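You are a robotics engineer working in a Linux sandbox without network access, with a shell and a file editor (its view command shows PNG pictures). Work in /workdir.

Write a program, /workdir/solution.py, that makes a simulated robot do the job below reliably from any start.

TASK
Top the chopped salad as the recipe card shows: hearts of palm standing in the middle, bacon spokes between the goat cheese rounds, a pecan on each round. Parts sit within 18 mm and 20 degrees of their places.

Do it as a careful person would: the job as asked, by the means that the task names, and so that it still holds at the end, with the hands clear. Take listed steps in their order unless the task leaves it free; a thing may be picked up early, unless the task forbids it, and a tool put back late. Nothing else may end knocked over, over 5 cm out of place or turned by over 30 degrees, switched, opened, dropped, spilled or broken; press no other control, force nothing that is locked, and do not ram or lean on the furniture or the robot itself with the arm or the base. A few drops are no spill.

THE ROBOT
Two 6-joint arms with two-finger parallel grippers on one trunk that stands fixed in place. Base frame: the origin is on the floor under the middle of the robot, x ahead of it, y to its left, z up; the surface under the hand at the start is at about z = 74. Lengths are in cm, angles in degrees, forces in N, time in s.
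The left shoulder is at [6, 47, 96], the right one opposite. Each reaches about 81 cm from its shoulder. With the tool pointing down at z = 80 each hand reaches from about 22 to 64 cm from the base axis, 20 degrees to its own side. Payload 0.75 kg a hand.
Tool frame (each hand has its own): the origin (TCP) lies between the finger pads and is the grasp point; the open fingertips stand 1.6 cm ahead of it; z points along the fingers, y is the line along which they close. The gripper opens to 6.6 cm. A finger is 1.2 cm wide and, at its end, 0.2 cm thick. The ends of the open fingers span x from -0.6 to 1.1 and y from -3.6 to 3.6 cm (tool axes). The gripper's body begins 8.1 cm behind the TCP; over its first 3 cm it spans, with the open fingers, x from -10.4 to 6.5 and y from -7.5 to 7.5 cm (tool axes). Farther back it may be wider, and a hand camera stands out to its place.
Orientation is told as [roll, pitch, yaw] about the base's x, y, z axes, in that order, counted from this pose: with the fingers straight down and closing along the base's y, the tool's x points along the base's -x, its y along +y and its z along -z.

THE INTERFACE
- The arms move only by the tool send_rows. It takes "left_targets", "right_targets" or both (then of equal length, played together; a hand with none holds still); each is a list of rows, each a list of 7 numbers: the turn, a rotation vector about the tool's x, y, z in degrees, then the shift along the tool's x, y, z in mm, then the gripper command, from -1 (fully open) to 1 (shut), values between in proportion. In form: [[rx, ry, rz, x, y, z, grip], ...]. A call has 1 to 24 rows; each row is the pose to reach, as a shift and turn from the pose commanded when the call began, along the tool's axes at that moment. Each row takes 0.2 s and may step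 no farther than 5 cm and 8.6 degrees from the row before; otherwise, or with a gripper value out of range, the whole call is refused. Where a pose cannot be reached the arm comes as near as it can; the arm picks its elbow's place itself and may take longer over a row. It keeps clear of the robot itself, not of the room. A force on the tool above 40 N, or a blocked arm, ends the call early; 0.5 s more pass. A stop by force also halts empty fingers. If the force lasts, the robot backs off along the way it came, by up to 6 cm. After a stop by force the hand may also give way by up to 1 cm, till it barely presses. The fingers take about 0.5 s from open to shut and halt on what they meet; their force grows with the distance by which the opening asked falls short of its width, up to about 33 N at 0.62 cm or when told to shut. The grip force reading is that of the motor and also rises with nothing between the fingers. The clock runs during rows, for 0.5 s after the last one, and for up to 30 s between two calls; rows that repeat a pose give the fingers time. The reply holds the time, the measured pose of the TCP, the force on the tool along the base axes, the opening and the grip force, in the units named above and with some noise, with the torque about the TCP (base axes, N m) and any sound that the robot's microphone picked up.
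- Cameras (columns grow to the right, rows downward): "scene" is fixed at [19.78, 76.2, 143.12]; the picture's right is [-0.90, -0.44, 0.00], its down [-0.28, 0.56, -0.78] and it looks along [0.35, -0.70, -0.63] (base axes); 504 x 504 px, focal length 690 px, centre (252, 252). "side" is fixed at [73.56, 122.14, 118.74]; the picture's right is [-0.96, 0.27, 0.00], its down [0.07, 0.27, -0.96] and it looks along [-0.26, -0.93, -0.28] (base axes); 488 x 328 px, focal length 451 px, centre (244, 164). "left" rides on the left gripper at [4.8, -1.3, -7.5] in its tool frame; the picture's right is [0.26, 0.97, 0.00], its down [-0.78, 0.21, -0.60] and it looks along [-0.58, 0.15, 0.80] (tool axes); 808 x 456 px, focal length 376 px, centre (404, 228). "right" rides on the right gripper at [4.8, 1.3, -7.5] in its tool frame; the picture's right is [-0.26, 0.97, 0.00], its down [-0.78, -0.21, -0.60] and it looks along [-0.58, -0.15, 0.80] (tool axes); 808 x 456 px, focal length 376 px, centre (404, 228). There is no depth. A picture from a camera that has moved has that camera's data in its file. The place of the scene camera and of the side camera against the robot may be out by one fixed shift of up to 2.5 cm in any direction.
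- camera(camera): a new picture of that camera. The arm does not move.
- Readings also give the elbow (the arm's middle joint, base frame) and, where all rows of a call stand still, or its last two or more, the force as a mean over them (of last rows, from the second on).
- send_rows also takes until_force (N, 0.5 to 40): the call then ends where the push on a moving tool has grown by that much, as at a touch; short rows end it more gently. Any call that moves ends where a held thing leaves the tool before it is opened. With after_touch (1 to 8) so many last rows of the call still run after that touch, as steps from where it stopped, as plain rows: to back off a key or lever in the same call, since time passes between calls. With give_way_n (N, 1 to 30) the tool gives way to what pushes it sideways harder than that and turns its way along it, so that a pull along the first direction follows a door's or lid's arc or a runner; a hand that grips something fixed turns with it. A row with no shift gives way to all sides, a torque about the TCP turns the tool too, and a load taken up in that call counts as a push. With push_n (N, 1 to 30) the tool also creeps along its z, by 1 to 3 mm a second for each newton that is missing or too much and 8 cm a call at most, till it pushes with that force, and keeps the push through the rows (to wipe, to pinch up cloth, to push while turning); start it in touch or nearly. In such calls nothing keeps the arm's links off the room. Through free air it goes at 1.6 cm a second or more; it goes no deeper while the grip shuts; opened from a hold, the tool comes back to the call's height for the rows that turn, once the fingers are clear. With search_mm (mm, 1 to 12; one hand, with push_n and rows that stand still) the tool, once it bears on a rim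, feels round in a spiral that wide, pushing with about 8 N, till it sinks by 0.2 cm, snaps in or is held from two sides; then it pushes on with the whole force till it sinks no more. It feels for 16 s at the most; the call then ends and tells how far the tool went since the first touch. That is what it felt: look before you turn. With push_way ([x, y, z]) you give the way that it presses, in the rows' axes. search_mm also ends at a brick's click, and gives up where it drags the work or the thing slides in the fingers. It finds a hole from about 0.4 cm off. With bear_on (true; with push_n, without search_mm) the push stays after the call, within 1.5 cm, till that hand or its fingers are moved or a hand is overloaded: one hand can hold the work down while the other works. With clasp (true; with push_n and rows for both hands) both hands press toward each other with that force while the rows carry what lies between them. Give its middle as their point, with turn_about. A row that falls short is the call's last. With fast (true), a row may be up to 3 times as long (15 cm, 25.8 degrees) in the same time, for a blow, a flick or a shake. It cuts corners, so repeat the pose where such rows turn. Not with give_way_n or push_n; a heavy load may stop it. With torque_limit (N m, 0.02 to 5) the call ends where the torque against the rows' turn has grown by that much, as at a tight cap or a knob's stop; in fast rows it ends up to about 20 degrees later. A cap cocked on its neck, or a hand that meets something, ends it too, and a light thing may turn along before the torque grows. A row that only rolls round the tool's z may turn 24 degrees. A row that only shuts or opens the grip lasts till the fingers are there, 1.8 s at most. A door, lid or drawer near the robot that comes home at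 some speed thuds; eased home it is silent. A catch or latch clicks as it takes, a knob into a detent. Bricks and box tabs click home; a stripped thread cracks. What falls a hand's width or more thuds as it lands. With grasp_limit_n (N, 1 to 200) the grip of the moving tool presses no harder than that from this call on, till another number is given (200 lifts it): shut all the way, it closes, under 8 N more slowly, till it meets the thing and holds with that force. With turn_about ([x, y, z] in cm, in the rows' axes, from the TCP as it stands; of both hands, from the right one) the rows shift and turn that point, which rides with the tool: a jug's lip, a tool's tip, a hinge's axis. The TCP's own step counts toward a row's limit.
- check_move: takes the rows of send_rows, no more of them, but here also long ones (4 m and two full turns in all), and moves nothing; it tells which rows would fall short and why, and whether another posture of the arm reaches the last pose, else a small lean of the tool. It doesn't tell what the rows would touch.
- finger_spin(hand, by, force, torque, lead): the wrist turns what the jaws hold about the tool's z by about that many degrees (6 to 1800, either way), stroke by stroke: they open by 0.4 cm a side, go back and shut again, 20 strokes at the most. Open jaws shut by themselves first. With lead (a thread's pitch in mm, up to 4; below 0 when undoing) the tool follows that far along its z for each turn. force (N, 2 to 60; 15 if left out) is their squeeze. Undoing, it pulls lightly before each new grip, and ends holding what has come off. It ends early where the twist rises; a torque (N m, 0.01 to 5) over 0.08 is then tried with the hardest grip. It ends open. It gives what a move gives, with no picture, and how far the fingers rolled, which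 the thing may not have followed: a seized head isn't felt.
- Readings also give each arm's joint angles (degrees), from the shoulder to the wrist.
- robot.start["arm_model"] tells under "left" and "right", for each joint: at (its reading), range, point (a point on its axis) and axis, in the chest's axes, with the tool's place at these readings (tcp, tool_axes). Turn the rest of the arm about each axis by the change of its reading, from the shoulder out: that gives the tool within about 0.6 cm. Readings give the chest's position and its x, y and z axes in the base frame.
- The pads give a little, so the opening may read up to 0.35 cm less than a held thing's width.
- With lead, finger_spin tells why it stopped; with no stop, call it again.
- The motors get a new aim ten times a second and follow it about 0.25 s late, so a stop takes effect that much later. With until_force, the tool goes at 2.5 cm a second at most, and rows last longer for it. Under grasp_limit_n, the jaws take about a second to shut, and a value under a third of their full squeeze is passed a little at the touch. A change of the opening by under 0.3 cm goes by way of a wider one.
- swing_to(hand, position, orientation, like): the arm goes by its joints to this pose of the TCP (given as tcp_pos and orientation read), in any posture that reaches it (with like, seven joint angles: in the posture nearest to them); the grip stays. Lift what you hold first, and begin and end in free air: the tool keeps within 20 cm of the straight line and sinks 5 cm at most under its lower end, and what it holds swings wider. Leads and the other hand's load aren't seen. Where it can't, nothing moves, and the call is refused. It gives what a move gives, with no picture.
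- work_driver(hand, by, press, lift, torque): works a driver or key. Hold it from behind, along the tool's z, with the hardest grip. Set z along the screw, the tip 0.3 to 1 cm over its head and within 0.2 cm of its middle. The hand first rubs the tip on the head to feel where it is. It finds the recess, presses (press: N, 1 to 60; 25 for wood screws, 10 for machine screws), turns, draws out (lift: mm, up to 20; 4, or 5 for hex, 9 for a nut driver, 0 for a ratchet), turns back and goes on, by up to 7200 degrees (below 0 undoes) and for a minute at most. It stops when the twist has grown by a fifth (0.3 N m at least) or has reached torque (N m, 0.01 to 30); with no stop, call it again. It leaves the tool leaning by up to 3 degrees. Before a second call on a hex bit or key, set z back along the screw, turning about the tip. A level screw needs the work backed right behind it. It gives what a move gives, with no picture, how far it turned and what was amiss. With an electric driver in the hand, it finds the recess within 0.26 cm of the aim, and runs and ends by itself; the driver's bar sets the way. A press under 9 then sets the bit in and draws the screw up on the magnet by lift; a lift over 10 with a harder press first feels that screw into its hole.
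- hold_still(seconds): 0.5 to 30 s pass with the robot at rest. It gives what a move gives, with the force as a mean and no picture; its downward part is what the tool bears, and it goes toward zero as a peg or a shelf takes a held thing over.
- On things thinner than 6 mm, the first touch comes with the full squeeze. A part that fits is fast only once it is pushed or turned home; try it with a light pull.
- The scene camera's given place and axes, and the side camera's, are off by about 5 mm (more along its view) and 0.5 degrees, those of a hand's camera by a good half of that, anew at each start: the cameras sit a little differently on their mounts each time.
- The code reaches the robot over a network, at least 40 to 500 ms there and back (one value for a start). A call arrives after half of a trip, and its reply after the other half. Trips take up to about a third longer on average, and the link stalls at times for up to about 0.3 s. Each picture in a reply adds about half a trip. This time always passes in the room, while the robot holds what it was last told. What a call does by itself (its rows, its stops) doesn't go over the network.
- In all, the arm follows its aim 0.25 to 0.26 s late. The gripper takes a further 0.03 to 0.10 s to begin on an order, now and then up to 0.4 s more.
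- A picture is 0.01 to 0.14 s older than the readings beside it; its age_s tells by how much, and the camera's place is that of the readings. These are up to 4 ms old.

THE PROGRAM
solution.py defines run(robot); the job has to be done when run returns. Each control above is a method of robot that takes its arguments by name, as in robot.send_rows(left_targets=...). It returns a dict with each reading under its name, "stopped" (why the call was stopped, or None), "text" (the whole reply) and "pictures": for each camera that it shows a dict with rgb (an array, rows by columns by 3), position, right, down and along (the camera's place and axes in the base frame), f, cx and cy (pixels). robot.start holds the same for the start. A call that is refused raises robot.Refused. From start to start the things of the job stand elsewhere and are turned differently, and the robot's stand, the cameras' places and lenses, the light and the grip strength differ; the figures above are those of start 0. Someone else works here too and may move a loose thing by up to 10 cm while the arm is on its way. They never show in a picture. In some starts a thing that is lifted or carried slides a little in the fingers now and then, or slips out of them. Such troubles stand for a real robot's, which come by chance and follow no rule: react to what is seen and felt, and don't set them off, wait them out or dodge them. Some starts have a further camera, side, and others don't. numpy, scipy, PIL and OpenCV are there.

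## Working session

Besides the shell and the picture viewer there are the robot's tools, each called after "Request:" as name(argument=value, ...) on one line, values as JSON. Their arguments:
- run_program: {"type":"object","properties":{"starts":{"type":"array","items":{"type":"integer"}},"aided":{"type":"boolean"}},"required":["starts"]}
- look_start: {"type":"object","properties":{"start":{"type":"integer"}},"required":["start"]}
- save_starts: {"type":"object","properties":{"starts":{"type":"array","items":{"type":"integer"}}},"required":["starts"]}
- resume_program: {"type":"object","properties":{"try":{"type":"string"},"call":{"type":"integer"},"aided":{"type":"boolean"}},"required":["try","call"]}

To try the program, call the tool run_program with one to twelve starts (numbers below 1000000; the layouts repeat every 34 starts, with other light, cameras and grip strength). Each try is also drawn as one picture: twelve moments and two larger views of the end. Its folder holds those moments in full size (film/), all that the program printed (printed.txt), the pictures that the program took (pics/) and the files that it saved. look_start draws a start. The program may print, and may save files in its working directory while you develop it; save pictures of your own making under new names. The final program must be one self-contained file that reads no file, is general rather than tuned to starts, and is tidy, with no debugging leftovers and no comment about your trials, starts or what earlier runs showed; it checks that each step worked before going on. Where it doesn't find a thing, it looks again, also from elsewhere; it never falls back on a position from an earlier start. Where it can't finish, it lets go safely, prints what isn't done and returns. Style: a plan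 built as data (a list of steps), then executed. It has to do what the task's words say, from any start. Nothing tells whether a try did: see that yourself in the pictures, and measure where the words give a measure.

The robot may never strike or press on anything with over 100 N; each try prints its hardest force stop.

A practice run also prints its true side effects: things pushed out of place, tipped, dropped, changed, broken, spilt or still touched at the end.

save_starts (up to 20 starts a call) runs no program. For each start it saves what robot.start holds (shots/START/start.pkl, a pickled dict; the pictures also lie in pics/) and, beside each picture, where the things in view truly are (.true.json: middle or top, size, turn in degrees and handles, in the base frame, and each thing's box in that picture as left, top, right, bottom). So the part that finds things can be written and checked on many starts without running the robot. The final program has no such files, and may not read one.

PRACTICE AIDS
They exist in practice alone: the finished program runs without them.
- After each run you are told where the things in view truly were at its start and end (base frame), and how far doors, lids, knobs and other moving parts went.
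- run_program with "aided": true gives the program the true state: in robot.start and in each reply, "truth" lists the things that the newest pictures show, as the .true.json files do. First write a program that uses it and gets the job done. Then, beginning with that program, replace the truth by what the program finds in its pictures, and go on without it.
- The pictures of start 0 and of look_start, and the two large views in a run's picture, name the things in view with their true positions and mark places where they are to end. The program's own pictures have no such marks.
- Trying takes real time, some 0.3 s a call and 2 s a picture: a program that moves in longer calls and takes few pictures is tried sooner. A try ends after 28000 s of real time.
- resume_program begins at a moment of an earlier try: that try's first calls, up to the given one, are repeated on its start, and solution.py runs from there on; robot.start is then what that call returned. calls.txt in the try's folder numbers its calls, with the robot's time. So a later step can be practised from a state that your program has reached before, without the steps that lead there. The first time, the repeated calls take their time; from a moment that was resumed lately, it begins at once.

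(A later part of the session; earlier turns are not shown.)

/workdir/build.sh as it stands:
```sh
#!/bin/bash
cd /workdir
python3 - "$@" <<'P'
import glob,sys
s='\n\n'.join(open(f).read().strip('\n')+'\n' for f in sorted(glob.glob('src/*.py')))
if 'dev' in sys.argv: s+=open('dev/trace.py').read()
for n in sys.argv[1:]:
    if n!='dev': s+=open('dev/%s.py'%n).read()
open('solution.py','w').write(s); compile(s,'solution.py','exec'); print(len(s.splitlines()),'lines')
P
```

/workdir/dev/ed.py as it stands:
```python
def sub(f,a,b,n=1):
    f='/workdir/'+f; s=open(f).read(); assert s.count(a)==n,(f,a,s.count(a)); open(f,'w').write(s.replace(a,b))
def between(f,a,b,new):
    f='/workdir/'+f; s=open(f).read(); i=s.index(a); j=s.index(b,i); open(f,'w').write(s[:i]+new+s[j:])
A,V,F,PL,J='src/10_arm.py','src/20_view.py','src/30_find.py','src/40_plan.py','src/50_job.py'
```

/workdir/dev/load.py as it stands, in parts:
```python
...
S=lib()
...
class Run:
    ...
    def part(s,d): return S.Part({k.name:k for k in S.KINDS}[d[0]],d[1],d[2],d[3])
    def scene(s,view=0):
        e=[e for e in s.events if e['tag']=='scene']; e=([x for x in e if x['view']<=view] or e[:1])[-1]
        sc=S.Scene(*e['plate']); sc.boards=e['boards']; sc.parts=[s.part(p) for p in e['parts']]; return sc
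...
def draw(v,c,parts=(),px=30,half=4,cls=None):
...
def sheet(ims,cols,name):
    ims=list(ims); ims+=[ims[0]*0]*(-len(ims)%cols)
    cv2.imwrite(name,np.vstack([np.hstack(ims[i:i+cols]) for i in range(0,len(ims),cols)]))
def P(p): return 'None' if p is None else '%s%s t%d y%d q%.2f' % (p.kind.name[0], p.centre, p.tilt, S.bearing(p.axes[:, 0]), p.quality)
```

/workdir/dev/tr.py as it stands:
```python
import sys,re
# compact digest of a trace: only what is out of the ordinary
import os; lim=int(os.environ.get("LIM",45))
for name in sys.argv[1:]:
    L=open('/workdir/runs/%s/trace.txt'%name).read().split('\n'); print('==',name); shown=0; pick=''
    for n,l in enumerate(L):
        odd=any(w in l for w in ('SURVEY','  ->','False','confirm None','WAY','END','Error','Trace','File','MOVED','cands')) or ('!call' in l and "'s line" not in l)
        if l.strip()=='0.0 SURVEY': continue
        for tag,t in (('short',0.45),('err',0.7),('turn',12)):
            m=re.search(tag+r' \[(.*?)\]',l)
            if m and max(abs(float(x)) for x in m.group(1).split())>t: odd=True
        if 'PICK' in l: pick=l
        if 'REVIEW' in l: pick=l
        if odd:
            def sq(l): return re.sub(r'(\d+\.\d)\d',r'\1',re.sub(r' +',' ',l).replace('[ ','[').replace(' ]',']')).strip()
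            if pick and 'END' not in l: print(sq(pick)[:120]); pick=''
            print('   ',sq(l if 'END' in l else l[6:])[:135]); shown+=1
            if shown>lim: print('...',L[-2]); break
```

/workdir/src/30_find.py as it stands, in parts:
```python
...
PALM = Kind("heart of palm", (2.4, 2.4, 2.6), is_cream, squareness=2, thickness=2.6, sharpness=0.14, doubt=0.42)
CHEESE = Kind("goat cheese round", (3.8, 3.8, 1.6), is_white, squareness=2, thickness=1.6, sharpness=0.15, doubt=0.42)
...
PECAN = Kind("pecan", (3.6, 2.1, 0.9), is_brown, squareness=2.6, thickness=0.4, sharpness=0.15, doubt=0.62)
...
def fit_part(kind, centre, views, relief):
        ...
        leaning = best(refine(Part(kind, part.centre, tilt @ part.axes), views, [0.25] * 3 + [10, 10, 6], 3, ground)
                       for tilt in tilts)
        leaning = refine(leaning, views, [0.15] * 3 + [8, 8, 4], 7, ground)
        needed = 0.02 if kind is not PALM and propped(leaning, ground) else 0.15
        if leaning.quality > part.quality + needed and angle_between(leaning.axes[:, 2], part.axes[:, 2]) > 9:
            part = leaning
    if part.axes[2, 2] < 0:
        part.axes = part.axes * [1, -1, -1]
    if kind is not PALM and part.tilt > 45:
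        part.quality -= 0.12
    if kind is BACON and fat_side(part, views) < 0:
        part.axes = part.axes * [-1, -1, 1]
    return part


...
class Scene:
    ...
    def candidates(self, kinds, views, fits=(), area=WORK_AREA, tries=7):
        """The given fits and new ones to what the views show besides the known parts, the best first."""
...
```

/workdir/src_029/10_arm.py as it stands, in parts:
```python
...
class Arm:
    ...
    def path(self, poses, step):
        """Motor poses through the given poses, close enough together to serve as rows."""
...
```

```bash
cd /workdir && cat src/40_plan.py && cat dev/edge.py && cat dev/load.py
```

```text
# ---------------------------------------------------------------- planning picks and places

PLINTH, PLINTH_TOP = 19.0, 85.0         # the robot's stand ends at this x and z
CARD_FOOT, CARD_SLOPE = 70.0, 0.4       # the recipe card leans back from beyond this x
HAND_OVER = np.array([33.0, 0.0, 0.0])  # both hands reach here with ease
HOP = 2.5                               # the cost of setting a part down on its way
FAR, DEAR, STROKE = 67.0, 15.0, 4.5     # beyond this reach and cost, a flat part is first drawn this much nearer
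HOVER = np.array([2.0, 0.0, -6.5])      # from this near a part, in tool axes, the camera has the last look at it
FLIP = turn([0, 180, 0])

# Points on a finger (y counts outward from its pad) and on the gripper's body, from the fingertips.
FINGER_POINTS = np.array([[x, y, -back] for back in (0, 0.6, 1.3, 2.2, 3.4, 5, 7)
                          for x in (-0.55 - 0.16 * back, 0.5 + 0.3 * back) for y in (0, 0.2 + 0.36 * back)])
BODY_POINTS = np.array([[-2.3 + 8.5 * x, 7.5 * y, -9.2]
                        for x, y in product(np.linspace(-1, 1, 8), repeat=2) if 1 in (abs(x), abs(y))]
                       + [[-11.5, 0, -13], [-10.5, 2.5, -16], [-10.5, -2.5, -16]])


@dataclass
class Holds:
    """Ways to hold a part: the fingertips' place and the tool's axes in its frame, and its width there."""
    tips: np.ndarray
    axes: np.ndarray
    widths: np.ndarray

    def __getitem__(self, index):
        return Holds(self.tips[[index]], self.axes[[index]], self.widths[[index]])


@dataclass
class Poses:
    """For each hold, the best pose of the hand, its opening and what it costs."""
    costs: np.ndarray
    tips: np.ndarray
    axes: np.ndarray
    openings: np.ndarray


def holds_of(kind, perched):
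    """A pecan may also be held by its ends, but not on a round, which the fingers would take along."""
    yaws = {BACON: (0, 180), PECAN: (0,) if perched else (0, 90)}.get(kind, (0,))
    pitches = np.arange(-90, 90, 7.5) if kind is PALM else np.arange(-45, 46, 7.5)
    yaw, pitch = np.array(list(product(yaws, pitches))).T
    axes = tool_axes(yaw, pitch)
    if kind is PALM:
        tips = 0.7 * axes[:, :, 2]
    else:       # the fingertips' lower corner lies under the part's middle, just clear of the floor
        depth = kind.half[2] - 0.15 - 0.5 * abs(np.sin(np.radians(pitch)))
        tips = axes[:, :, 2] * [0.55, 0.55, 0] - UP * depth[:, None]
    return Holds(tips, axes, np.where(yaw == 90, kind.size[0], kind.size[1]))


def symmetries(kind):
    if kind.round:
        spins = turn(UP * np.arange(0, 360, 15.0)[:, None])
        return np.concatenate([spins, spins @ FLIP]) if kind is PALM else spins
    return turn(UP * np.array([[0], [180]] if kind is PECAN else [[0]]))


def liberties(kind, picking):
    """Turns (roll, pitch, yaw) by which the hand may miss a hold, the gaps beside the part, and their costs."""
    def steps(size, count):
        return size * np.arange(-count, count + 1)

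    if picking:     # the closing fingers turn a long part into line with them
        turns = np.array(list(product(steps(8, 2), [0], steps(11, {BACON: 4, PECAN: 2}.get(kind, 0)))))
        costs = ((turns / [9, 1, 18 if kind is BACON else 13]) ** 2).sum(axis=1)
    else:           # a part that is let go of aslant settles on its base
        turns = np.array(list(product(steps(7, 5), steps(7, 3), steps(5, 0 if kind.round else 1))))
        turns = turns[norm(turns / [36 if kind is BACON else 26, 26, 26], axis=1) < 1]
        costs = ((turns / ([10, 10, 1] if kind is PALM else [15, 15, 7])) ** 2).sum(axis=1)
    return np.tile(turns, (2, 1)), np.repeat([0.9, 0.45], len(turns)), np.r_[costs, costs + 1.2]


def hand_poses(arm, part, holds, relief, picking):
    """The best hand pose for each hold, to pick a part up or to let go of it where it is to lie."""
    kind, count = part.kind, len(holds.widths)
    turns, gaps, costs = liberties(kind, picking)
    level = turn(UP * (bearing(holds.axes[:, :, 1]) - 90)[:, None])
    misses = turn(turns @ level.transpose(0, 2, 1))
    alike = part.axes @ symmetries(kind)
    frames = (alike[None, :, None] @ misses[:, None]).reshape(count, -1, 3, 3)
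    axes = frames @ holds.axes[:, None]
    tips = part.centre + apply(frames, holds.tips[:, None])
    askew = np.radians(abs(turns[:, 2])) * picking
    openings = np.tile(holds.widths[:, None] / np.cos(askew) + 1.6 * np.tan(askew) + 2 * gaps, len(alike))
    endwise = holds.widths[:, None] > kind.size[1] + 0.5        # held by its ends, a part does not come into line
    costs = np.tile(costs + endwise * (0.6 + 20 * askew), len(alike)) + 3 * np.maximum(openings - FULL_OPENING, 0)

    lean, slack = angle_between(axes[..., 2], -UP), np.full(axes.shape[:2], -1.0)
    slack[lean < 56] = arm.slack(tips[lean < 56], axes[lean < 56])
    costs = costs + 0.5 * (lean / 40) ** 2 + 0.7 * ramp(slack, 2.5, 0) + ramp(slack, 1, 0)
    costs += 0.02 * unlikeness(axes, arm.aimed[1])
    for tip, failed in arm.setbacks:
        costs += 1.5 * np.exp(-(norm(tips - tip, axis=2) / 4) ** 2 - unlikeness(axes, failed) / 0.15)
    costs = np.where(slack > 0, costs, np.inf)
    rows, short = np.arange(count)[:, None], np.argsort(costs, axis=1)[:, :150]
    costs, tips, axes, frames = (values[rows, short] for values in (costs, tips, axes, frames))
    openings = openings[rows, short].clip(0, FULL_OPENING)

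    finger = FINGER_POINTS + openings[..., None, None] * [0, 0.5, 0]
    closed = FINGER_POINTS[:4] + np.broadcast_to(holds.widths[:, None], costs.shape)[..., None, None] * [0, 0.5, 0]
    body = np.broadcast_to(BODY_POINTS, (*costs.shape, *BODY_POINTS.shape))
    points = np.concatenate([finger, finger * [1, -1, 1], closed, closed * [1, -1, 1], body], axis=2)
    points = tips[..., None, :] + points @ axes.swapaxes(2, 3)
    rise, safe_rise = (np.maximum((ground.at(points) + 0.12 - points[..., 2]).max(axis=2), 0) for ground in relief)
    if picking:
        limit, daring = 0.55 * kind.half[2] + 0.2, 2.5
    else:
        limit, daring, hull = 1.3, 1.0, part.centre + kind.hull[::2] @ frames.swapaxes(2, 3)
        rise = np.maximum(rise, (relief[0].at(hull) + 0.1 - hull[..., 2]).max(axis=2))
    toward_card = (points[..., 0] - CARD_SLOPE * (points[..., 2] - TABLE)).max(axis=2) - CARD_FOOT
    fits = (rise < daring * limit) & (toward_card < max(part.centre[0] + 3.5 - CARD_FOOT, 2.5))
    for swept in [points, points + apply(axes, HOVER)[..., None, :]][:1 + picking]:
        fits &= (swept[..., 0] > PLINTH - 6 * (swept[..., 2] > PLINTH_TOP)).all(axis=2)
    costs = costs + 2.5 * (rise / limit) ** 2 + np.clip(safe_rise - rise, 0, 1.5) + 0.2 * np.maximum(toward_card, 0)
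    costs = np.where(fits, costs, np.inf)
    best = rows[:, 0], np.argmin(costs, axis=1)
    return Poses(costs[best], tips[best] + UP * np.minimum(rise[best], limit)[:, None], axes[best], openings[best])


def clearances(scene, *without):
    """The relief with the least margin that the hand needs, and with a comfortable one."""
    relief = scene.relief(*without)
    return relief.widened(0.2), relief.widened(0.8)


def resting_spots(scene, part):
    """Free level places for setting a part down: near the hand-over point and near to each arm."""
    relief, grid = scene.relief(part), flat_grid((42, 0), (17, 38), 1.0, 0.0).reshape(-1, 3)
    around = relief.at(grid[:, None] + np.concatenate([heading(np.arange(0, 360, 20.0)) * r for r in (0, 1.5, 3, 4.6)]))
    free, spots = np.ptp(around, axis=1) < 0.05, []
    free &= around[:, 0] < BOARD_TOP + 0.05
    for wish in HAND_OVER + [[0, 0, 0], [0, 9, 0], [0, -9, 0], [7, 26, 0], [7, -26, 0]]:
        if free.any():
            nearest = np.argmin(np.where(free, norm(grid - wish, axis=1), np.inf))
            spots.append(grid[nearest] + UP * around[nearest, 0])
            free &= norm(grid - grid[nearest], axis=1) > 5
    return spots


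def stances(kind, lying_too):
    """The ways in which a part can be set down."""
    if not kind.round:
        return [turn(UP * yaw) for yaw in range(0, 360 if kind is BACON else 180, 30)]
    return [np.eye(3)] + [turn(UP * yaw) @ turn([90, 0, 0]) for yaw in range(0, 180, 45) if lying_too and kind is PALM]


@dataclass
class Carry:
    """One pick and place."""
    cost: float
    arm: Arm
    part: Part
    hold: Holds
    goal: Part
    grasp: tuple = None     # the hand's pose at the pick, once that is settled


def plan_carry(arms, scene, parts, goal):
    """The first carry of the cheapest way to bring one of the parts to the goal, or None."""
    kind, holds = goal.kind, holds_of(goal.kind, any(map(scene.perched, parts)))
    reliefs = {part: clearances(scene, part) for part in parts}

    def costs(part, relief, picking):
        return np.array([hand_poses(arm, part, holds, relief, picking).costs for arm in arms])

    def carry(part, target, table, extra):
        arm, hold = np.unravel_index(np.argmin(table), table.shape)
        cost = table.min() + extra + 0.01 * norm(part.centre - target.centre)
        return Carry(cost, arms[arm], part, holds[hold], target)

    picks = {part: costs(part, reliefs[part], True) for part in parts}
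    places = {part: costs(goal, reliefs[part], False) for part in parts}
    options = [carry(part, goal, picks[part] + places[part], 0) for part in parts]
    if min(option.cost for option in options) > HOP + 0.5:
        part = min(parts, key=lambda part: picks[part].min() + min(places[part].min(), 9))
        for spot, axes in product(resting_spots(scene, part), stances(kind, part.tilt > 45)):
            rest = Part(kind, spot + UP * kind.depth(axes), axes)
            onward = (costs(rest, reliefs[part], True) + places[part]).min()
            if rest.tilt > 45:
                onward = min(onward, 3 * HOP + 0.1 * norm((spot - HAND_OVER)[:2]))
            promising = picks[part].min() + onward + HOP < min(option.cost for option in options)
            if promising and (norm(rest.centre - part.centre) > 1 or norm(rest.axes - part.axes) > 0.3):
                options.append(carry(part, rest, picks[part] + costs(rest, reliefs[part], False), onward + HOP))
    best = min(options, key=lambda option: option.cost)
    return best if np.isfinite(best.cost) else None


@dataclass
class Drag:
    """A stroke of the fingertips that draws a part over the table."""
    arm: Arm
    part: Part
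    start: tuple
    opening: float
    stroke: np.ndarray


def awkward(arms, scene, part):
    """Whether a part keeps escaping the fingers, or is a strip that stands on edge or is hemmed in at its side."""
    misses = sum(norm(tip - part.centre) < 3 for arm in arms for tip, _ in arm.setbacks)
    across = flat_grid((0, 0), (0.6, part.kind.half[1] + 0.4 * (1 + misses)), 0.2, 0.0)
    beside = scene.relief(part).at(part.centre + across @ turn(UP * bearing(part.axes[:, 0])).T)
    return misses > 2 or part.kind is BACON and (part.tilt > 45 or beside.max() > part.centre[2] + 0.25)


def plan_drag(arms, scene, part):
    """The stroke that draws a flat part out of an awkward spot or in from the edge of an arm's reach, or None."""
    if part.kind.round or scene.on_plate(part):
        return None
    arm = min(arms, key=lambda arm: norm(part.centre - arm.shoulder))
    reach, relief = (part.centre - arm.shoulder) * [1, 1, 0], scene.relief(part).widened(0.4)
    out, options = unit(reach), []

    def free(strokes):
        """The strokes that end against nothing, those first that end on level ground."""
        strokes = [stroke for stroke in strokes if relief.at(part.hull + stroke).max() < part.centre[2]]
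        return sorted(strokes, key=lambda stroke: np.ptp(relief.at(part.hull + stroke)) > 0.3)

    if awkward(arms, scene, part):      # press the fingertips on its middle
        strokes = STROKE * heading(bearing(part.axes[:, 0]) + np.array([90, -90, 45, -45, 135, -135, 0, 180]))
        options += product(free(strokes[norm(reach + strokes, axis=1) < FAR]), [0], range(0, 50, 6), [0.6])
    if norm(reach) > FAR:               # hook them behind its far edge
        strokes = np.outer([-STROKE, -STROKE / 2], out)
        options += product(free(strokes), np.arange(2.2, -0.3, -0.4), (41, 45, 49, 53, 37), [part.kind.size[1]])
    for stroke, beyond, lean, opening in options:
        tip, axes = part.centre + beyond * out, leaning_axes(lean * out[:2], bearing(out))
        way = tip + stroke * np.linspace(0, 1, 3)[:, None]
        body = way[:, None] + BODY_POINTS @ axes.T
        if arm.slack(way, axes).min() > 0 and (body[..., 2] > relief.at(body) + 0.2).all():
            return Drag(arm, part, (tip, axes), opening, stroke)
    return None


# ==== development harness: stand the bacon on its edge first
PLAN = PLAN[1:2]
_survey0 = Cook.survey
def _edge(c):
    _survey0(c)
    if _ST.get('snug'): return
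    _ST['snug'] = True; arm = c.arms[1]
    rng = np.random.default_rng(int(abs(c.scene.middle[0]) * 1000))
    pitch = np.array([-45., 45, -45, 45]); axes = tool_axes(np.array([90, 90, 270, 270]), pitch)
    holds = Holds(axes[:, :, 2] * [0.55, 0.55, 0], axes, np.full(4, 6.15))
    for _ in range(6):
        todo = [p for p in c.scene.of(BACON) if p.tilt < 45]
        if not todo: break
        best = None
        for part in todo:
            relief = clearances(c.scene, part); pk = hand_poses(arm, part, holds, relief, True).costs
            for spot in resting_spots(c.scene, part)[::2]:
                for yaw, s in product(rng.uniform(0, 360, 5), (90, -90)):
                    goal = Part(BACON, spot + UP * 1.05, turn(UP * yaw) @ turn([s, 0, 0]))
                    t = pk + hand_poses(arm, goal, holds, relief, False).costs
                    if best is None or t.min() < best.cost: best = Carry(t.min(), arm, part, holds[np.argmin(t)], goal)
        if not np.isfinite(best.cost): break
        c.bring(best); _say('SNUG tilts', [int(p.tilt) for p in c.scene.of(BACON)])
    for a in c.arms: a.setbacks.clear()
    _say('SNUG done')
Cook.survey = _edge
import pickle,glob,os,sys,time,types,json
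import numpy as np, cv2
np.set_printoptions(precision=2, suppress=True, linewidth=200)
def lib():
    m=types.ModuleType('sol'); sys.modules['sol']=m
    for f in sorted(glob.glob('/workdir/src/*.py')):
        exec(compile(open(f).read(),f,'exec'),m.__dict__)
    return m
S=lib()
class Fake:
    def __init__(s,start): s.start=start
class Run:
    def __init__(s,name,recal=False):
        s.path=p='/workdir/runs/'+name; s.d=d=pickle.load(open(p+'/log.pkl','rb'))
        s.arms={k:S.Arm(Fake(d['start']),k) for k in('left','right')}
        s.files=[f for f in sorted(glob.glob(p+'/pics/*.png'),key=lambda f:int(os.path.basename(f).split('_')[0])) if not os.path.basename(f).startswith('000_')]
        s.n=len(d['views']); s.cache={}; s.events=d['events']
        if 'errors' in d:
            for a,e in zip(s.arms.values(),d['errors']): a.errors=e
        first=[e['view'] for e in s.events if e['tag']=='scene']
        s.survey=[s[i] for i in range(min(20,s.n))]
        if recal: print(S.calibrate(list(s.arms.values()),s.survey))
        for a in s.arms.values(): S.balance(a,s.survey)
    def __getitem__(s,i):
        if i not in s.cache:
            e=s.d['views'][i]; a=s.arms[e['cam']]; a.reply={**a.reply,**e['read']}
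            assert e['cam'] in s.files[i]
            v=S.View(a,{**e['pic'],'rgb':cv2.imread(s.files[i])[:,:,::-1].copy()}); v.truth=e.get('truth'); v.call=e['call']; v.index=i; s.cache[i]=v
        return s.cache[i]
    def at(s,call): return [i for i,e in enumerate(s.d['views']) if e['call']>=call][0]
    def part(s,d): return S.Part({k.name:k for k in S.KINDS}[d[0]],d[1],d[2],d[3])
    def scene(s,view=0):
        e=[e for e in s.events if e['tag']=='scene']; e=([x for x in e if x['view']<=view] or e[:1])[-1]
        sc=S.Scene(*e['plate']); sc.boards=e['boards']; sc.parts=[s.part(p) for p in e['parts']]; return sc
def outline(kind,c,R,v):
    eye=R.T@(v.place-c); f=[face@eye>(kind.edge*face).sum(1) for face in(kind.face,kind.other_face)]
    return c+kind.edge[f[0]!=f[1]]@R.T
def draw(v,c,parts=(),px=30,half=4,cls=None):
    p=v.project(c); sc=v.focal/v.depth(c); n=int(2*half*px); k=px/sc
    src=v.rgb[:,:,::-1]
    if cls:
        col=np.log(v.masked[...,:3].astype(np.float32)+10)@S.OPPONENTS-v.arm.marble
        src=np.dstack([(cls(col)*255).astype(np.uint8)]*3)
    im=cv2.warpAffine(src,np.array([[k,0,n/2-k*p[0]],[0,k,n/2-k*p[1]]]),(n,n),flags=cv2.INTER_CUBIC)
    for part,col in zip(parts,[(255,0,0),(0,0,255),(0,255,255),(255,0,255)]*5):
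        if part is None: continue
        for q in (v.project(outline(part.kind,part.centre,part.axes,v))-p)*k+n/2: cv2.circle(im,tuple(int(round(z)) for z in q),1,col,-1)
    return im
def sheet(ims,cols,name):
    ims=list(ims); ims+=[ims[0]*0]*(-len(ims)%cols)
    cv2.imwrite(name,np.vstack([np.hstack(ims[i:i+cols]) for i in range(0,len(ims),cols)]))
def P(p): return 'None' if p is None else '%s%s t%d y%d q%.2f' % (p.kind.name[0], p.centre, p.tilt, S.bearing(p.axes[:, 0]), p.quality)
```

```bash
cd /workdir && LIM=40 python3 dev/tr.py 032_start104 2>&1 | cut -c1-200 | head -50; cat dev/trace.py | head -70; tail -25 runs/032_start104/printed.txt | cut -c1-200
```

```text
== 032_start104
162.8 PICK call 59 right cost 7.7 b[35.0 -38.2 74.4] t0 y-167 q0.9 => b[39. -26. 75.0] t89 y-117 q0.0
    ease [35.0 -38.5 74.1] lean45 slack 17.6 short [-0. -1.1 -1.0] calls 3 aim-pose [0. 0. 0.] sup 2.6
    picked False w 6.5
    -> b[35.1 -38.5 74.3] t0 y-166 q0.9 TRUE[34.3 -38.3 74.5] t0 y-168
213.5 PICK call 75 right cost 7.9 b[35.1 -38.5 74.3] t0 y-166 q0.9 => b[39. -26. 75.0] t89 y172 q0.0
    ease [38.9 -26.3 74.6] lean38 slack 8.7 short [-0.0 -0.2 -0.6] calls 3 aim-pose [-0.0 -0.5 -0.8] sup 12.9
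    placed False b[39. -26. 75.0] t89 y172 q0.0 err [0. 0. 0.] TRUE[38.5 -26.4 75.1] t90 y171
    SURVEY
    cands b[39.2 -26.4 75.] t89 y169 q0.4 ; b[54.8 23.1 74.4] t0 y0 q0.2
    cands b[39.3 -26.4 74.9] t89 y-9 q0.3 ; b[42.9 34.7 75.8] t0 y-89 q0.3
    cands b[39.3 -26.4 74.9] t89 y-9 q0.3 ; b[49.3 13.7 77.0] t0 y-89 q0.2
    cands b[39.2 -26.3 75.2] t89 y171 q0.4 ; b[51.0 11.4 77.0] t0 y-40 q0.2
    cands b[39.2 -26.3 75.1] t89 y-8 q0.4 ; b[50.2 11.0 77.0] t0 y121 q0.2
    1382.9 END cpu 138 pictures 226 calls 545


# ==== development tracing (not part of the final program)
import pickle as _pk, time as _tm
np.set_printoptions(precision=2, suppress=True, linewidth=200)
_LOG = dict(views=[], events=[]); _F = open('trace.txt', 'w'); _ST = dict(clock=0, truth={}, n=0, off=np.zeros(3))
def _say(*a):
    print('%6.1f' % _ST['clock'], *a, file=_F, flush=True)
def _p(p):
    return 'None' if p is None else '%s%s t%d y%d q%.2f' % (p.kind.name[0], p.centre, p.tilt, bearing(p.axes[:, 0]), p.quality)
def _tr(p):
    T = [t for t in _ST.get('last') or [] if t['name'][0] == {'p': 'c'}.get(p.kind.name[0], p.kind.name[0]) and t['size'][0] < 7]
    if not T: return ''
    t = min(T, key=lambda t: norm(t['centre'] - p.centre)); return ' TRUE%s t%d y%d' % (np.array(t['centre']), t['tilt'], t['yaw'])
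class _Rec:
    def __init__(s, robot): s.r = robot; s.start = robot.start; s.Refused = robot.Refused; s.last = robot.start
    def send_rows(s, **k):
        r = s.last = s.r.send_rows(**k); _ST['clock'] = r['clock']; _ST['n'] += 1
        if r.get('truth'): _ST['last'] = r['truth']
        _LOG.setdefault('calls', []).append((_ST['n'], {'rows': k} | {n: v for n, v in r.items() if n not in ('truth', 'text', 'pictures')}))
        side = 'left' if 'left_targets' in k else 'right'
        extra = [l for l in r['text'].split('\n') if any(w in l.lower() for w in ('sound', 'short', 'heard', 'left the', 'out of reach', 'would meet'))]
        if r['stopped'] or extra: _say('   !call', _ST['n'], str(r['stopped']).replace('the force on the tool changed by as much as was asked; the commanded pose now lies on the row', '')[:110], r[side + '_contact_force'], 'w', r[side + '_width'], [e[:110] for e in extra])
        return r
    def camera(s, camera):
        r = s.r.camera(camera=camera); _ST['n'] += 1
        if r.get('truth'): _ST['last'] = r['truth']
        _LOG['views'].append(dict(cam=camera, call=_ST['n'], pic={k: v for k, v in r['pictures'][camera].items() if k != 'rgb'}, truth=r.get('truth'),
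                                  read={n: v for n, v in s.last.items() if n not in ('truth', 'text', 'pictures')}))
        return r
def _wrap(cls, name, before=None, after=None):
    f = cls[name] if isinstance(cls, dict) else getattr(cls, name)
    def g(*a, **k):
        if before: before(*a, **k)
        r = f(*a, **k)
        if after: after(r, *a, **k)
        return r
    if isinstance(cls, dict): cls[name] = g
    else: setattr(cls, name, staticmethod(g) if isinstance(cls.__dict__[name], staticmethod) else g)
def _ev(tag, **k): _LOG['events'].append(dict(tag=tag, view=len(_LOG['views']) - 1, **k))
def _d(p): return p and (p.kind.name, p.centre.copy(), p.axes.copy(), p.quality)
def _lean(ax): return 'lean%d' % angle_between(ax[:, 2], -UP)
_wrap(globals(), 'calibrate', after=lambda r, arms, v: (_say('cal', round(r, 3), *[a.errors for a in arms]), _LOG.update(errors=[a.errors for a in arms])))
_wrap(Cook, 'survey', lambda c: _say('SURVEY'), lambda r, c: (_say('plate', c.scene.middle, round(bearing(c.scene.axes[:, 0])), '\n' + '\n'.join('       ' + _p(p) for p in c.scene.parts)),
      _ev('scene', plate=(c.scene.middle, c.scene.axes), boards=c.scene.boards, parts=[_d(p) for p in c.scene.parts])))
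_wrap(Cook, 'adopt', lambda c, cand, looks: (_ST.update(known=list(c.scene.parts)), _say('  cands', ' ; '.join(_p(p) for p in cand[:2])) if len(c.scene.parts) > 10 and len(cand) > 1 else 0))
_wrap(Cook, 'study', after=lambda r, c, p, v: (_say('  study', _p(p), '->', _p(r), _tr(r)), _ev('study', prior=_d(p), part=_d(r))))
def _new(c): return [p for p in c.scene.parts if p not in _ST['before']]
_wrap(Cook, 'find_again', lambda c, p: (_ST.update(before=list(c.scene.parts)), _say('AGAIN call', _ST['n'], _p(p))),
      lambda r, c, p: (_say('  ->', *[_p(q) + _tr(q) for q in _new(c)[:2]]), _ev('again', parts=[_d(q) for q in _new(c)])))
_wrap(Cook, 'review', lambda c: _say('REVIEW'), lambda r, c: (_say(' ; '.join(_p(p) for p in c.scene.parts if norm(p.centre - c.scene.middle) < 14)), _ev('review', parts=[_d(p) for p in c.scene.parts])))
_wrap(Cook, 'pick', lambda c, k: _say('PICK call', _ST['n'], k.arm.side, 'cost %.1f' % k.cost, _p(k.part), '=>', _p(k.goal)), lambda r, c, k: _say('  picked', r, 'w', k.arm.width))
_wrap(Cook, 'confirm', after=lambda r, c, p, v: (_say('  confirm', _p(r), _tr(p)), _ev('confirm', prior=_d(p), part=_d(r), parts=[_d(q) for q in c.scene.parts])))
_wrap(Cook, 'place', after=lambda r, c, k: (_say('  placed', r, _p(k.part), 'err', k.part.centre - k.goal.centre, _tr(k.part)), _ev('placed', part=_d(k.part))))
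_wrap(Cook, 'hold_seen', after=lambda r, kind, h, v: (_say('  hold', 'unseen' if r is h else '', 'w', v.width, 'shift', (h.tips[0] @ h.axes[0] - r.tips[0] @ r.axes[0]), 'turn', rotvec_of(r.axes[0].T @ h.axes[0])),
      _ev('hold', kind=kind.name, nominal=(h.tips, h.axes, h.widths), seen=(r.tips, r.axes, r.widths))))
_wrap(Cook, 'set_down', after=lambda r, *a: r or _say('SET DOWN False'))
_wrap(Arm, 'take_hold', lambda a: _ST.update(p0=a.pose[0], n1=_ST['n']), lambda r, a: _say('  grip calls', _ST['n'] - _ST['n1'], 'slid', a.pose[0] - _ST['p0'], 'sup %.1f' % a.support, 'g', a.reply[a.side + '_finger_force']))
_wrap(Cook, 'draw', lambda c, d: _say('DRAG call', _ST['n'], _p(d.part), _tr(d.part), d.start[0], _lean(d.start[1]), d.stroke))
_wrap(Cook, 'way_out', lambda *a: _say('WAY OUT'))
_wrap(Cook, 'go', after=lambda r, a, pose: r or _say('GO False', pose[0], _lean(pose[1])))
_wrap(Scene, 'plate_has_moved', after=lambda r, s, v: r and _say('PLATE MOVED?', len(v), 'call', _ST['n']))
_wrap(Arm, 'ease_to', lambda a, *x, **k: _ST.update(n0=_ST['n']), lambda r, a, tip, ax, *x, **k: _say('  ease', tip, _lean(ax), 'slack %.1f' % a.slack(tip, ax), 'short', tip - a.pose[0], 'calls', _ST['n'] - _ST['n0'], 'aim-pose', a.aimed[0] - a.pose[0], 'sup %.1f' % a.support))
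_run = run
def run(robot):
    import traceback
    try: _run(_Rec(robot))
    except Exception: traceback.print_exc(file=_F); traceback.print_exc()
    _say('END cpu %.0f pictures %d calls %d' % (_tm.process_time(), len(_LOG['views']), _ST['n']))
    _pk.dump(dict(start=robot.start, **_LOG), open('log.pkl', 'wb'))
Not finished: not everything was found. Not in place: 3 x bacon strip.
```

```bash
cd /workdir && cat > dev/e1.py <<'E'
from load import *
ims=[]
for name in ['032_start104','032_start115','032_start118']:
    R=Run(name)
    ev=[e for e in R.events if e['tag']=='study']
    seen=0
    for e in ev:
        v=e['view']; T=[t for t in (R[v].truth or []) if t['name'].startswith('bacon') and t['tilt']>45 and np.linalg.norm(np.array(t['centre'])-e['part'][1])<2]
        if not T: continue
        p=R.part(e['part']); print(name,v,P(p),T[0]['centre'],T[0]['tilt'],T[0]['yaw'])
        if seen<2:
            ims+=[draw(R[i],p.centre,[p],px=28,half=4.5) for i in (v-2,v-1,v)]
        seen+=1
sheet(ims,6,'/tmp/e1.png')
E
PYTHONPATH=dev python3 dev/e1.py
```

```text
Traceback (most recent call last):
  File "/workdir/dev/e1.py", line 1, in <module>
    from load import *
  File "/workdir/dev/load.py", line 2, in <module>
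    import numpy as np, cv2
ModuleNotFoundError: No module named 'cv2'
```

```bash
cd /workdir && python3 dev/e1.py
```

```text
032_start104 35 b[ 39.15 -26.48  75.05] t89 y-10 q0.55 [38.5, -26.4, 75.1] 90 171.0
032_start104 61 b[ 39.19 -26.49  74.96] t89 y-10 q0.52 [38.5, -26.4, 75.1] 90 171.0
032_start104 99 b[ 39.32 -26.5   74.94] t89 y-10 q0.54 [38.5, -26.4, 75.1] 90 171.0
032_start104 137 b[ 39.19 -26.46  74.94] t89 y-10 q0.54 [38.5, -26.4, 75.1] 90 171.0
032_start104 175 b[ 39.27 -26.49  74.91] t89 y-10 q0.54 [38.5, -26.4, 75.1] 90 171.0
032_start104 213 b[ 39.33 -26.52  74.98] t89 y169 q0.54 [38.5, -26.4, 75.1] 90 171.0
032_start115 25 b[33.22 -9.05 75.08] t89 y16 q0.55 [32.8, -8.7, 75.1] 90 21.0
032_start115 54 b[33.26 -0.21 75.31] t89 y21 q0.55 [32.8, 0.2, 75.1] 90 -159.0
032_start115 80 b[33.23 -0.1  75.04] t72 y22 q0.59 [32.8, 0.2, 75.1] 90 -159.0
032_start115 112 b[33.21 -9.04 75.17] t89 y16 q0.54 [32.8, -8.7, 75.1] 90 21.0
032_start115 138 b[33.27 -9.04 75.14] t89 y16 q0.53 [32.8, -8.7, 75.1] 90 21.0
032_start115 176 b[33.2  -9.07 75.13] t89 y16 q0.54 [32.8, -8.7, 75.1] 90 21.0
032_start115 214 b[33.24 -9.03 75.14] t89 y16 q0.53 [32.8, -8.7, 75.1] 90 21.0
032_start118 29 b[ 38.1  -25.88  75.17] t76 y91 q0.53 [37.7, -25.9, 75.1] 90 93.0
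032_start118 55 b[ 38.03 -25.89  75.13] t89 y88 q0.42 [37.7, -25.9, 75.1] 90 93.0
032_start118 93 b[ 38.01 -25.88  75.12] t89 y88 q0.43 [37.7, -25.9, 75.1] 90 93.0
032_start118 131 b[ 38.02 -25.84  75.19] t89 y89 q0.42 [37.7, -25.9, 75.1] 90 93.0
032_start118 169 b[ 38.06 -25.79  75.19] t89 y89 q0.39 [37.7, -25.9, 75.1] 90 93.0
032_start118 207 b[ 38.02 -25.88  75.19] t89 y88 q0.43 [37.7, -25.9, 75.1] 90 93.0
```

View /tmp/e1.png

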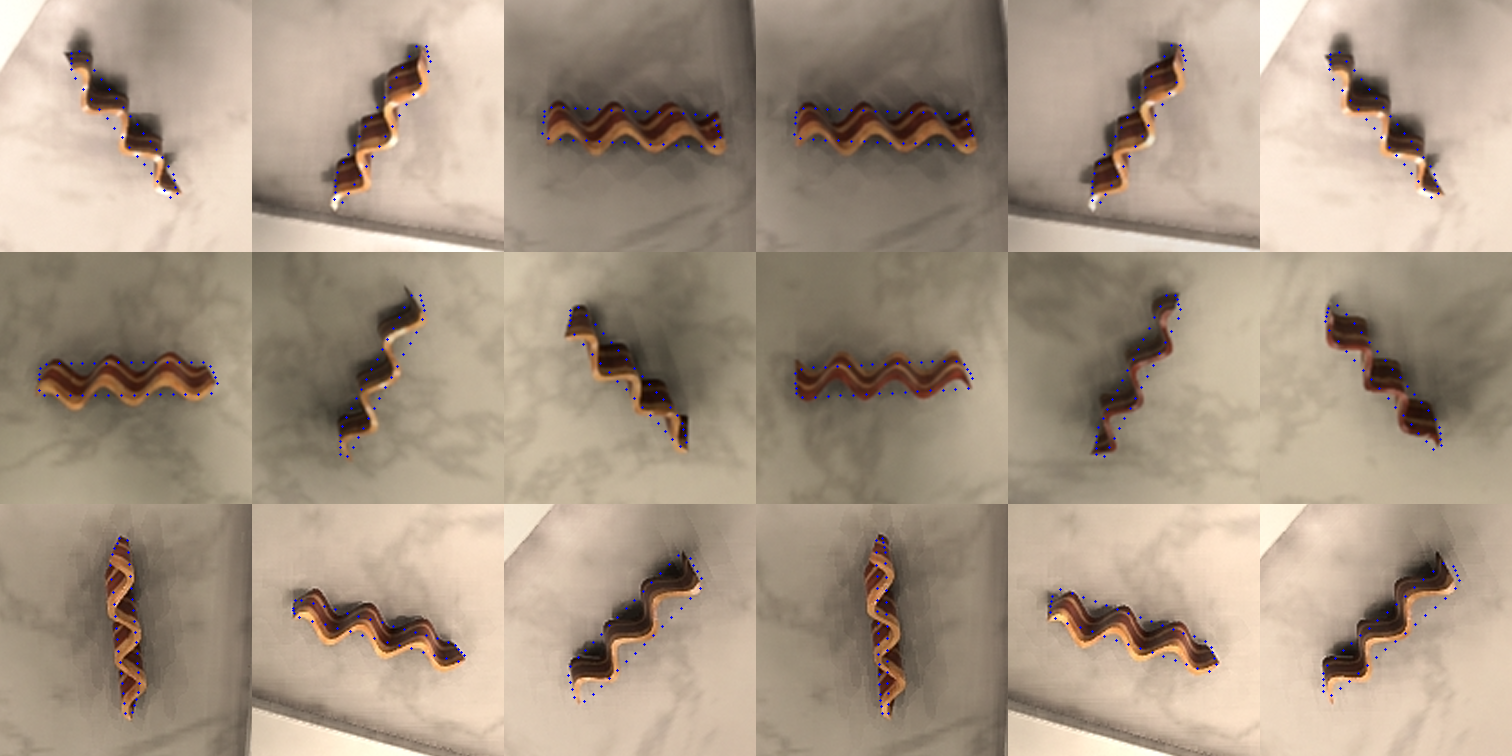

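```bash
cd /workdir && cat > dev/e2.py <<'E'
from load import *
from multiprocessing import Pool
def one(name):
    try:
        R=Run(name); sc=R.scene(); n=[e['view'] for e in R.events if e['tag']=='scene'][0]
        views=R.survey
        c=sc.candidates([S.BACON],views,tries=10)
        return name,[P(p) for p in c if p.quality>0.3][:3]
    except Exception as e: return name,repr(e)
names=[os.path.basename(os.path.dirname(f)) for f in sorted(glob.glob('/workdir/runs/02[1-7]*/log.pkl'))]
with Pool(os.cpu_count()) as p:
    out=p.map(one,names)
print(len(out))
for n,c in out:
    if c: print(n,c)
E
nproc; time python3 dev/e2.py | cut -c1-200 | head -50
```

```text
2
47
021_start26 ['b[56.22 35.18 77.23] t0 y-76 q0.30']
021_start27 ['b[60.59 23.17 75.18] t0 y-178 q0.39']
021_start28 ['b[53.07 36.83 77.14] t0 y-65 q0.32']
021_start29 ['b[59.51 37.23 75.48] t0 y82 q0.35']
022_start100 ['b[69.68 57.1  74.27] t0 y1 q0.35', 'b[78.48 -2.13 74.79] t0 y67 q0.32']
022_start101 ['b[63.41 29.28 77.  ] t0 y21 q0.31']
022_start68 ['b[63.89 45.79 75.22] t0 y-17 q0.37', 'b[61.22 27.73 75.26] t0 y-106 q0.36', 'b[63.31 35.59 75.37] t0 y-104 q0.36']
022_start72 ['b[71.49 36.97 75.26] t0 y-23 q0.42', 'b[71.42 31.35 75.42] t0 y-112 q0.42', 'b[62.64 19.48 77.14] t0 y158 q0.39']
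022_start76 ['b[50.98 -1.66 77.03] t0 y-141 q0.32']
022_start94 ['b[58.87 36.39 75.29] t0 y-86 q0.34', 'b[57.87 20.42 75.32] t0 y-173 q0.31']
022_start95 ['b[62.6  25.42 75.3 ] t0 y-90 q0.38', 'b[60.57 23.25 75.22] t0 y179 q0.33', 'b[59.79 43.42 76.82] t0 y170 q0.31']
022_start96 ['b[53.07 36.75 77.12] t0 y-67 q0.33', 'b[47.04  9.27 77.7 ] t89 y144 q0.32']
022_start97 ['b[59.69 36.76 75.29] t0 y82 q0.34', 'b[49.59  9.06 77.05] t0 y122 q0.32']
023_start74 ['b[67.97 56.6  74.45] t0 y0 q0.43', 'b[42.7  56.67 74.05] t0 y0 q0.35', 'b[53.11 56.73 74.15] t0 y1 q0.34']
023_start86 ['b[42.45 13.99 75.36] t0 y-87 q0.32', 'b[49.53 -2.46 76.97] t0 y-74 q0.30']
023_start87 ['b[51.62 29.66 77.17] t0 y85 q0.34']
023_start88 ['b[69.66 56.14 74.44] t0 y0 q0.44', 'b[48.88  0.53 76.91] t0 y-175 q0.39']
023_start89 ['b[64.9  25.53 75.33] t0 y-83 q0.40', 'b[79.84 -5.56 74.8 ] t0 y-153 q0.38', 'b[63.29 23.09 75.09] t0 y-169 q0.38']
024_start114 ['b[57.27 41.49 76.88] t0 y-73 q0.31']
024_start126 ['b[48.22  8.01 77.04] t0 y-77 q0.32']
024_start130 ['b[53.01 37.02 77.15] t0 y-63 q0.30']
025_start114 ['b[57.41 41.37 76.83] t0 y-77 q0.31']
025_start126 ['b[47.57  7.87 77.16] t89 y104 q0.31']
025_start130 ['b[52.89 37.27 77.12] t0 y-62 q0.33']
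026_start109 ['b[47.18  5.93 77.66] t89 y129 q0.33']
026_start134 ['b[41.15 56.75 73.93] t0 y0 q0.40', 'b[70.13 57.16 74.3 ] t0 y0 q0.39', 'b[49.37 -0.78 77.05] t0 y130 q0.30']
027_start35 ['b[52.77  1.92 76.98] t0 y-76 q0.33']
027_start56 ['b[43.46 51.76 73.83] t0 y0 q0.42', 'b[62.15 11.3  75.78] t0 y-90 q0.35', 'b[61.9  21.76 76.21] t0 y-90 q0.33']
027_start77 ['b[50.23 25.4  75.26] t0 y-174 q0.31']
027_start78 ['b[55.94 11.93 74.9 ] t0 y0 q0.32', 'b[52.42 -2.11 77.13] t0 y-72 q0.30']
027_start79 ['b[63.33 25.88 75.24] t0 y-163 q0.38', 'b[65.05 32.86 75.33] t0 y-73 q0.32']
027_start81 ['b[58.05 32.82 77.28] t0 y-88 q0.35', 'b[59.37 38.42 77.23] t0 y-118 q0.33', 'b[57.87 27.6  77.23] t0 y-103 q0.30']
027_start84 ['b[79.63 -3.45 74.75] t0 y-158 q0.35']
027_start85 ['b[57.27 39.32 77.02] t0 y-89 q0.31']
027_start91 ['b[50.45  2.83 76.93] t0 y106 q0.30']
027_start99 ['b[59.93 45.78 75.24] t0 y-88 q0.35']
real	3m17.967s
user	6m5.785s
sys	0m12.554s
```

```bash
cd /workdir && python3 - <<'E'
import sys; sys.path.insert(0,'dev')
from ed import *
sub(F,"    if kind is not PALM and part.tilt > 45:\n","    if kind in (CHEESE, PECAN) and part.tilt > 45:\n")
E
./build.sh dev edge
```

```text
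1665 lines
```

Request:
run_program(starts=[104,115,118], aided=true)

```text
start 104: the program ran to its end; ended at 872 s after 335 calls; force stops 0; side effects: none; picture: runs/033_start104/film.png
truly, at the start (base frame, cm): salad plate middle [53.6, 6.5, 75.4], turned -91.0 degrees; heart of palm piece middle [35.0, 13.9, 75.3], turned 106.0 degrees; heart of palm piece middle [28.8, 35.6, 75.3], turned -92.0 degrees; heart of palm piece middle [44.6, 37.3, 76.3], turned -9.0 degrees; bacon strip middle [58.5, -18.8, 75.5], turned 34.0 degrees; bacon strip middle [34.2, -38.1, 74.5], turned -171.0 degrees; bacon strip middle [60.2, -25.2, 75.5], turned -159.0 degrees; goat cheese round middle [65.3, 48.8, 74.8], turned -23.0 degrees; goat cheese round middle [55.0, 33.5, 75.8], turned -5.0 degrees; goat cheese round middle [54.3, 24.3, 75.8], turned 81.0 degrees; candied pecan middle [46.1, -18.6, 75.5], turned 13.0 degrees; candied pecan middle [45.6, -23.5, 75.5], turned -9.0 degrees; candied pecan middle [47.6, -32.9, 75.5], turned 9.0 degrees; maple prep board middle [51.0, 33.5, 74.5], turned -90.0 degrees; white prep board middle [51.5, -25.2, 74.5], turned -84.0 degrees
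truly, at the end (base frame, cm): salad plate middle [53.6, 6.5, 75.4], turned -92.0 degrees; heart of palm piece middle [35.0, 13.9, 75.3], turned 106.0 degrees; heart of palm piece middle [28.8, 35.6, 75.3], turned -92.0 degrees; heart of palm piece middle [44.6, 37.3, 76.3], turned -9.0 degrees; bacon strip middle [46.7, 6.6, 77.3], turned 179.0 degrees; bacon strip middle [57.2, 12.4, 77.3], turned -121.0 degrees; bacon strip middle [56.8, 0.6, 77.3], turned -62.0 degrees; goat cheese round middle [65.3, 48.8, 74.8], turned -23.0 degrees; goat cheese round middle [55.0, 33.5, 75.8], turned -5.0 degrees; goat cheese round middle [54.3, 24.3, 75.8], turned 81.0 degrees; candied pecan middle [46.1, -18.6, 75.5], turned 13.0 degrees; candied pecan middle [45.6, -23.6, 75.5], turned -9.0 degrees; candied pecan middle [47.6, -32.9, 75.5], turned 9.0 degrees; maple prep board middle [51.0, 33.5, 74.5], turned -90.0 degrees; white prep board middle [51.5, -25.2, 74.5], turned -84.0 degrees
The salad is topped.

start 115: the program ran to its end; ended at 735 s after 326 calls; force stops 0; side effects: none; picture: runs/033_start115/film.png
truly, at the start (base frame, cm): salad plate middle [54.5, 4.2, 75.4], turned 89.0 degrees; heart of palm piece middle [53.9, 25.8, 76.3], turned 45.0 degrees; heart of palm piece middle [45.3, 36.7, 76.3], turned -111.0 degrees; heart of palm piece middle [36.4, 21.7, 75.3], turned -38.0 degrees; bacon strip middle [35.3, -36.7, 74.5], turned -40.0 degrees; bacon strip middle [46.4, -41.0, 74.5], turned 28.0 degrees; bacon strip middle [58.9, -15.2, 75.5], turned -129.0 degrees; goat cheese round middle [59.0, 41.6, 75.8], turned 111.0 degrees; goat cheese round middle [56.8, 35.9, 75.8], turned -16.0 degrees; goat cheese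 round middle [57.1, 30.3, 75.8], turned 165.0 degrees; candied pecan middle [46.3, -16.3, 75.5], turned 7.0 degrees; candied pecan middle [46.3, -23.5, 75.5], turned -5.0 degrees; candied pecan middle [46.3, -30.7, 75.5], turned 3.0 degrees; maple prep board middle [52.8, 36.7, 74.5], turned -101.0 degrees; white prep board middle [51.0, -23.5, 74.5], turned -90.0 degrees
truly, at the end (base frame, cm): salad plate middle [54.5, 4.2, 75.4], turned 89.0 degrees; heart of palm piece middle [53.9, 25.8, 76.3], turned 45.0 degrees; heart of palm piece middle [45.3, 36.7, 76.3], turned -111.0 degrees; heart of palm piece middle [36.4, 21.7, 75.3], turned -38.0 degrees; bacon strip middle [51.1, 9.8, 77.3], turned -58.0 degrees; bacon strip middle [61.2, 4.0, 77.3], turned -4.0 degrees; bacon strip middle [51.0, -1.6, 77.3], turned 60.0 degrees; goat cheese round middle [59.0, 41.6, 75.8], turned 111.0 degrees; goat cheese round middle [56.8, 35.9, 75.8], turned -16.0 degrees; goat cheese round middle [57.1, 30.3, 75.8], turned 165.0 degrees; candied pecan middle [46.4, -16.3, 75.5], turned 7.0 degrees; candied pecan middle [46.4, -23.5, 75.5], turned -5.0 degrees; candied pecan middle [46.3, -30.7, 75.5], turned 3.0 degrees; maple prep board middle [52.8, 36.7, 74.5], turned -101.0 degrees; white prep board middle [51.1, -23.5, 74.5], turned -90.0 degrees
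The salad is topped.

start 118: the program ran to its end; ended at 754 s after 333 calls; force stops 0; side effects: none; picture: runs/033_start118/film.png
truly, at the start (base frame, cm): salad plate middle [57.1, 5.1, 75.4], turned -92.0 degrees; heart of palm piece middle [35.4, 19.3, 75.3], turned -1.0 degrees; heart of palm piece middle [70.0, 26.5, 75.3], turned -31.0 degrees; heart of palm piece middle [45.3, 50.1, 75.3], turned 161.0 degrees; bacon strip middle [65.9, -14.8, 74.5], turned 10.0 degrees; bacon strip middle [46.8, -39.1, 74.5], turned -20.0 degrees; bacon strip middle [37.4, -30.1, 74.5], turned -147.0 degrees; goat cheese round middle [54.4, 40.8, 75.8], turned 25.0 degrees; goat cheese round middle [56.4, 32.9, 75.8], turned 68.0 degrees; goat cheese round middle [55.1, 25.4, 75.8], turned 1.0 degrees; candied pecan middle [46.1, -12.9, 75.5], turned -106.0 degrees; candied pecan middle [46.3, -23.5, 75.5], turned -5.0 degrees; candied pecan middle [46.3, -30.7, 75.5], turned 3.0 degrees; maple prep board middle [51.3, 32.7, 74.5], turned -92.0 degrees; white prep board middle [51.0, -23.5, 74.5], turned -90.0 degrees
truly, at the end (base frame, cm): salad plate middle [57.1, 5.1, 75.4], turned -92.0 degrees; heart of palm piece middle [35.4, 19.3, 75.3], turned -1.0 degrees; heart of palm piece middle [70.0, 26.5, 75.3], turned -31.0 degrees; heart of palm piece middle [45.3, 50.1, 75.3], turned 161.0 degrees; bacon strip middle [60.4, -1.1, 77.3], turned -65.0 degrees; bacon strip middle [50.2, 5.5, 77.3], turned 0.0 degrees; bacon strip middle [60.7, 10.8, 77.3], turned -123.0 degrees; goat cheese round middle [54.4, 40.8, 75.8], turned 25.0 degrees; goat cheese round middle [56.4, 32.9, 75.8], turned 68.0 degrees; goat cheese round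 middle [55.1, 25.4, 75.8], turned 1.0 degrees; candied pecan middle [46.1, -12.9, 75.5], turned -106.0 degrees; candied pecan middle [46.3, -23.5, 75.5], turned -5.0 degrees; candied pecan middle [46.3, -30.7, 75.5], turned 3.0 degrees; maple prep board middle [51.3, 32.7, 74.5], turned -92.0 degrees; white prep board middle [51.0, -23.5, 74.5], turned -90.0 degrees
The salad is topped.
```

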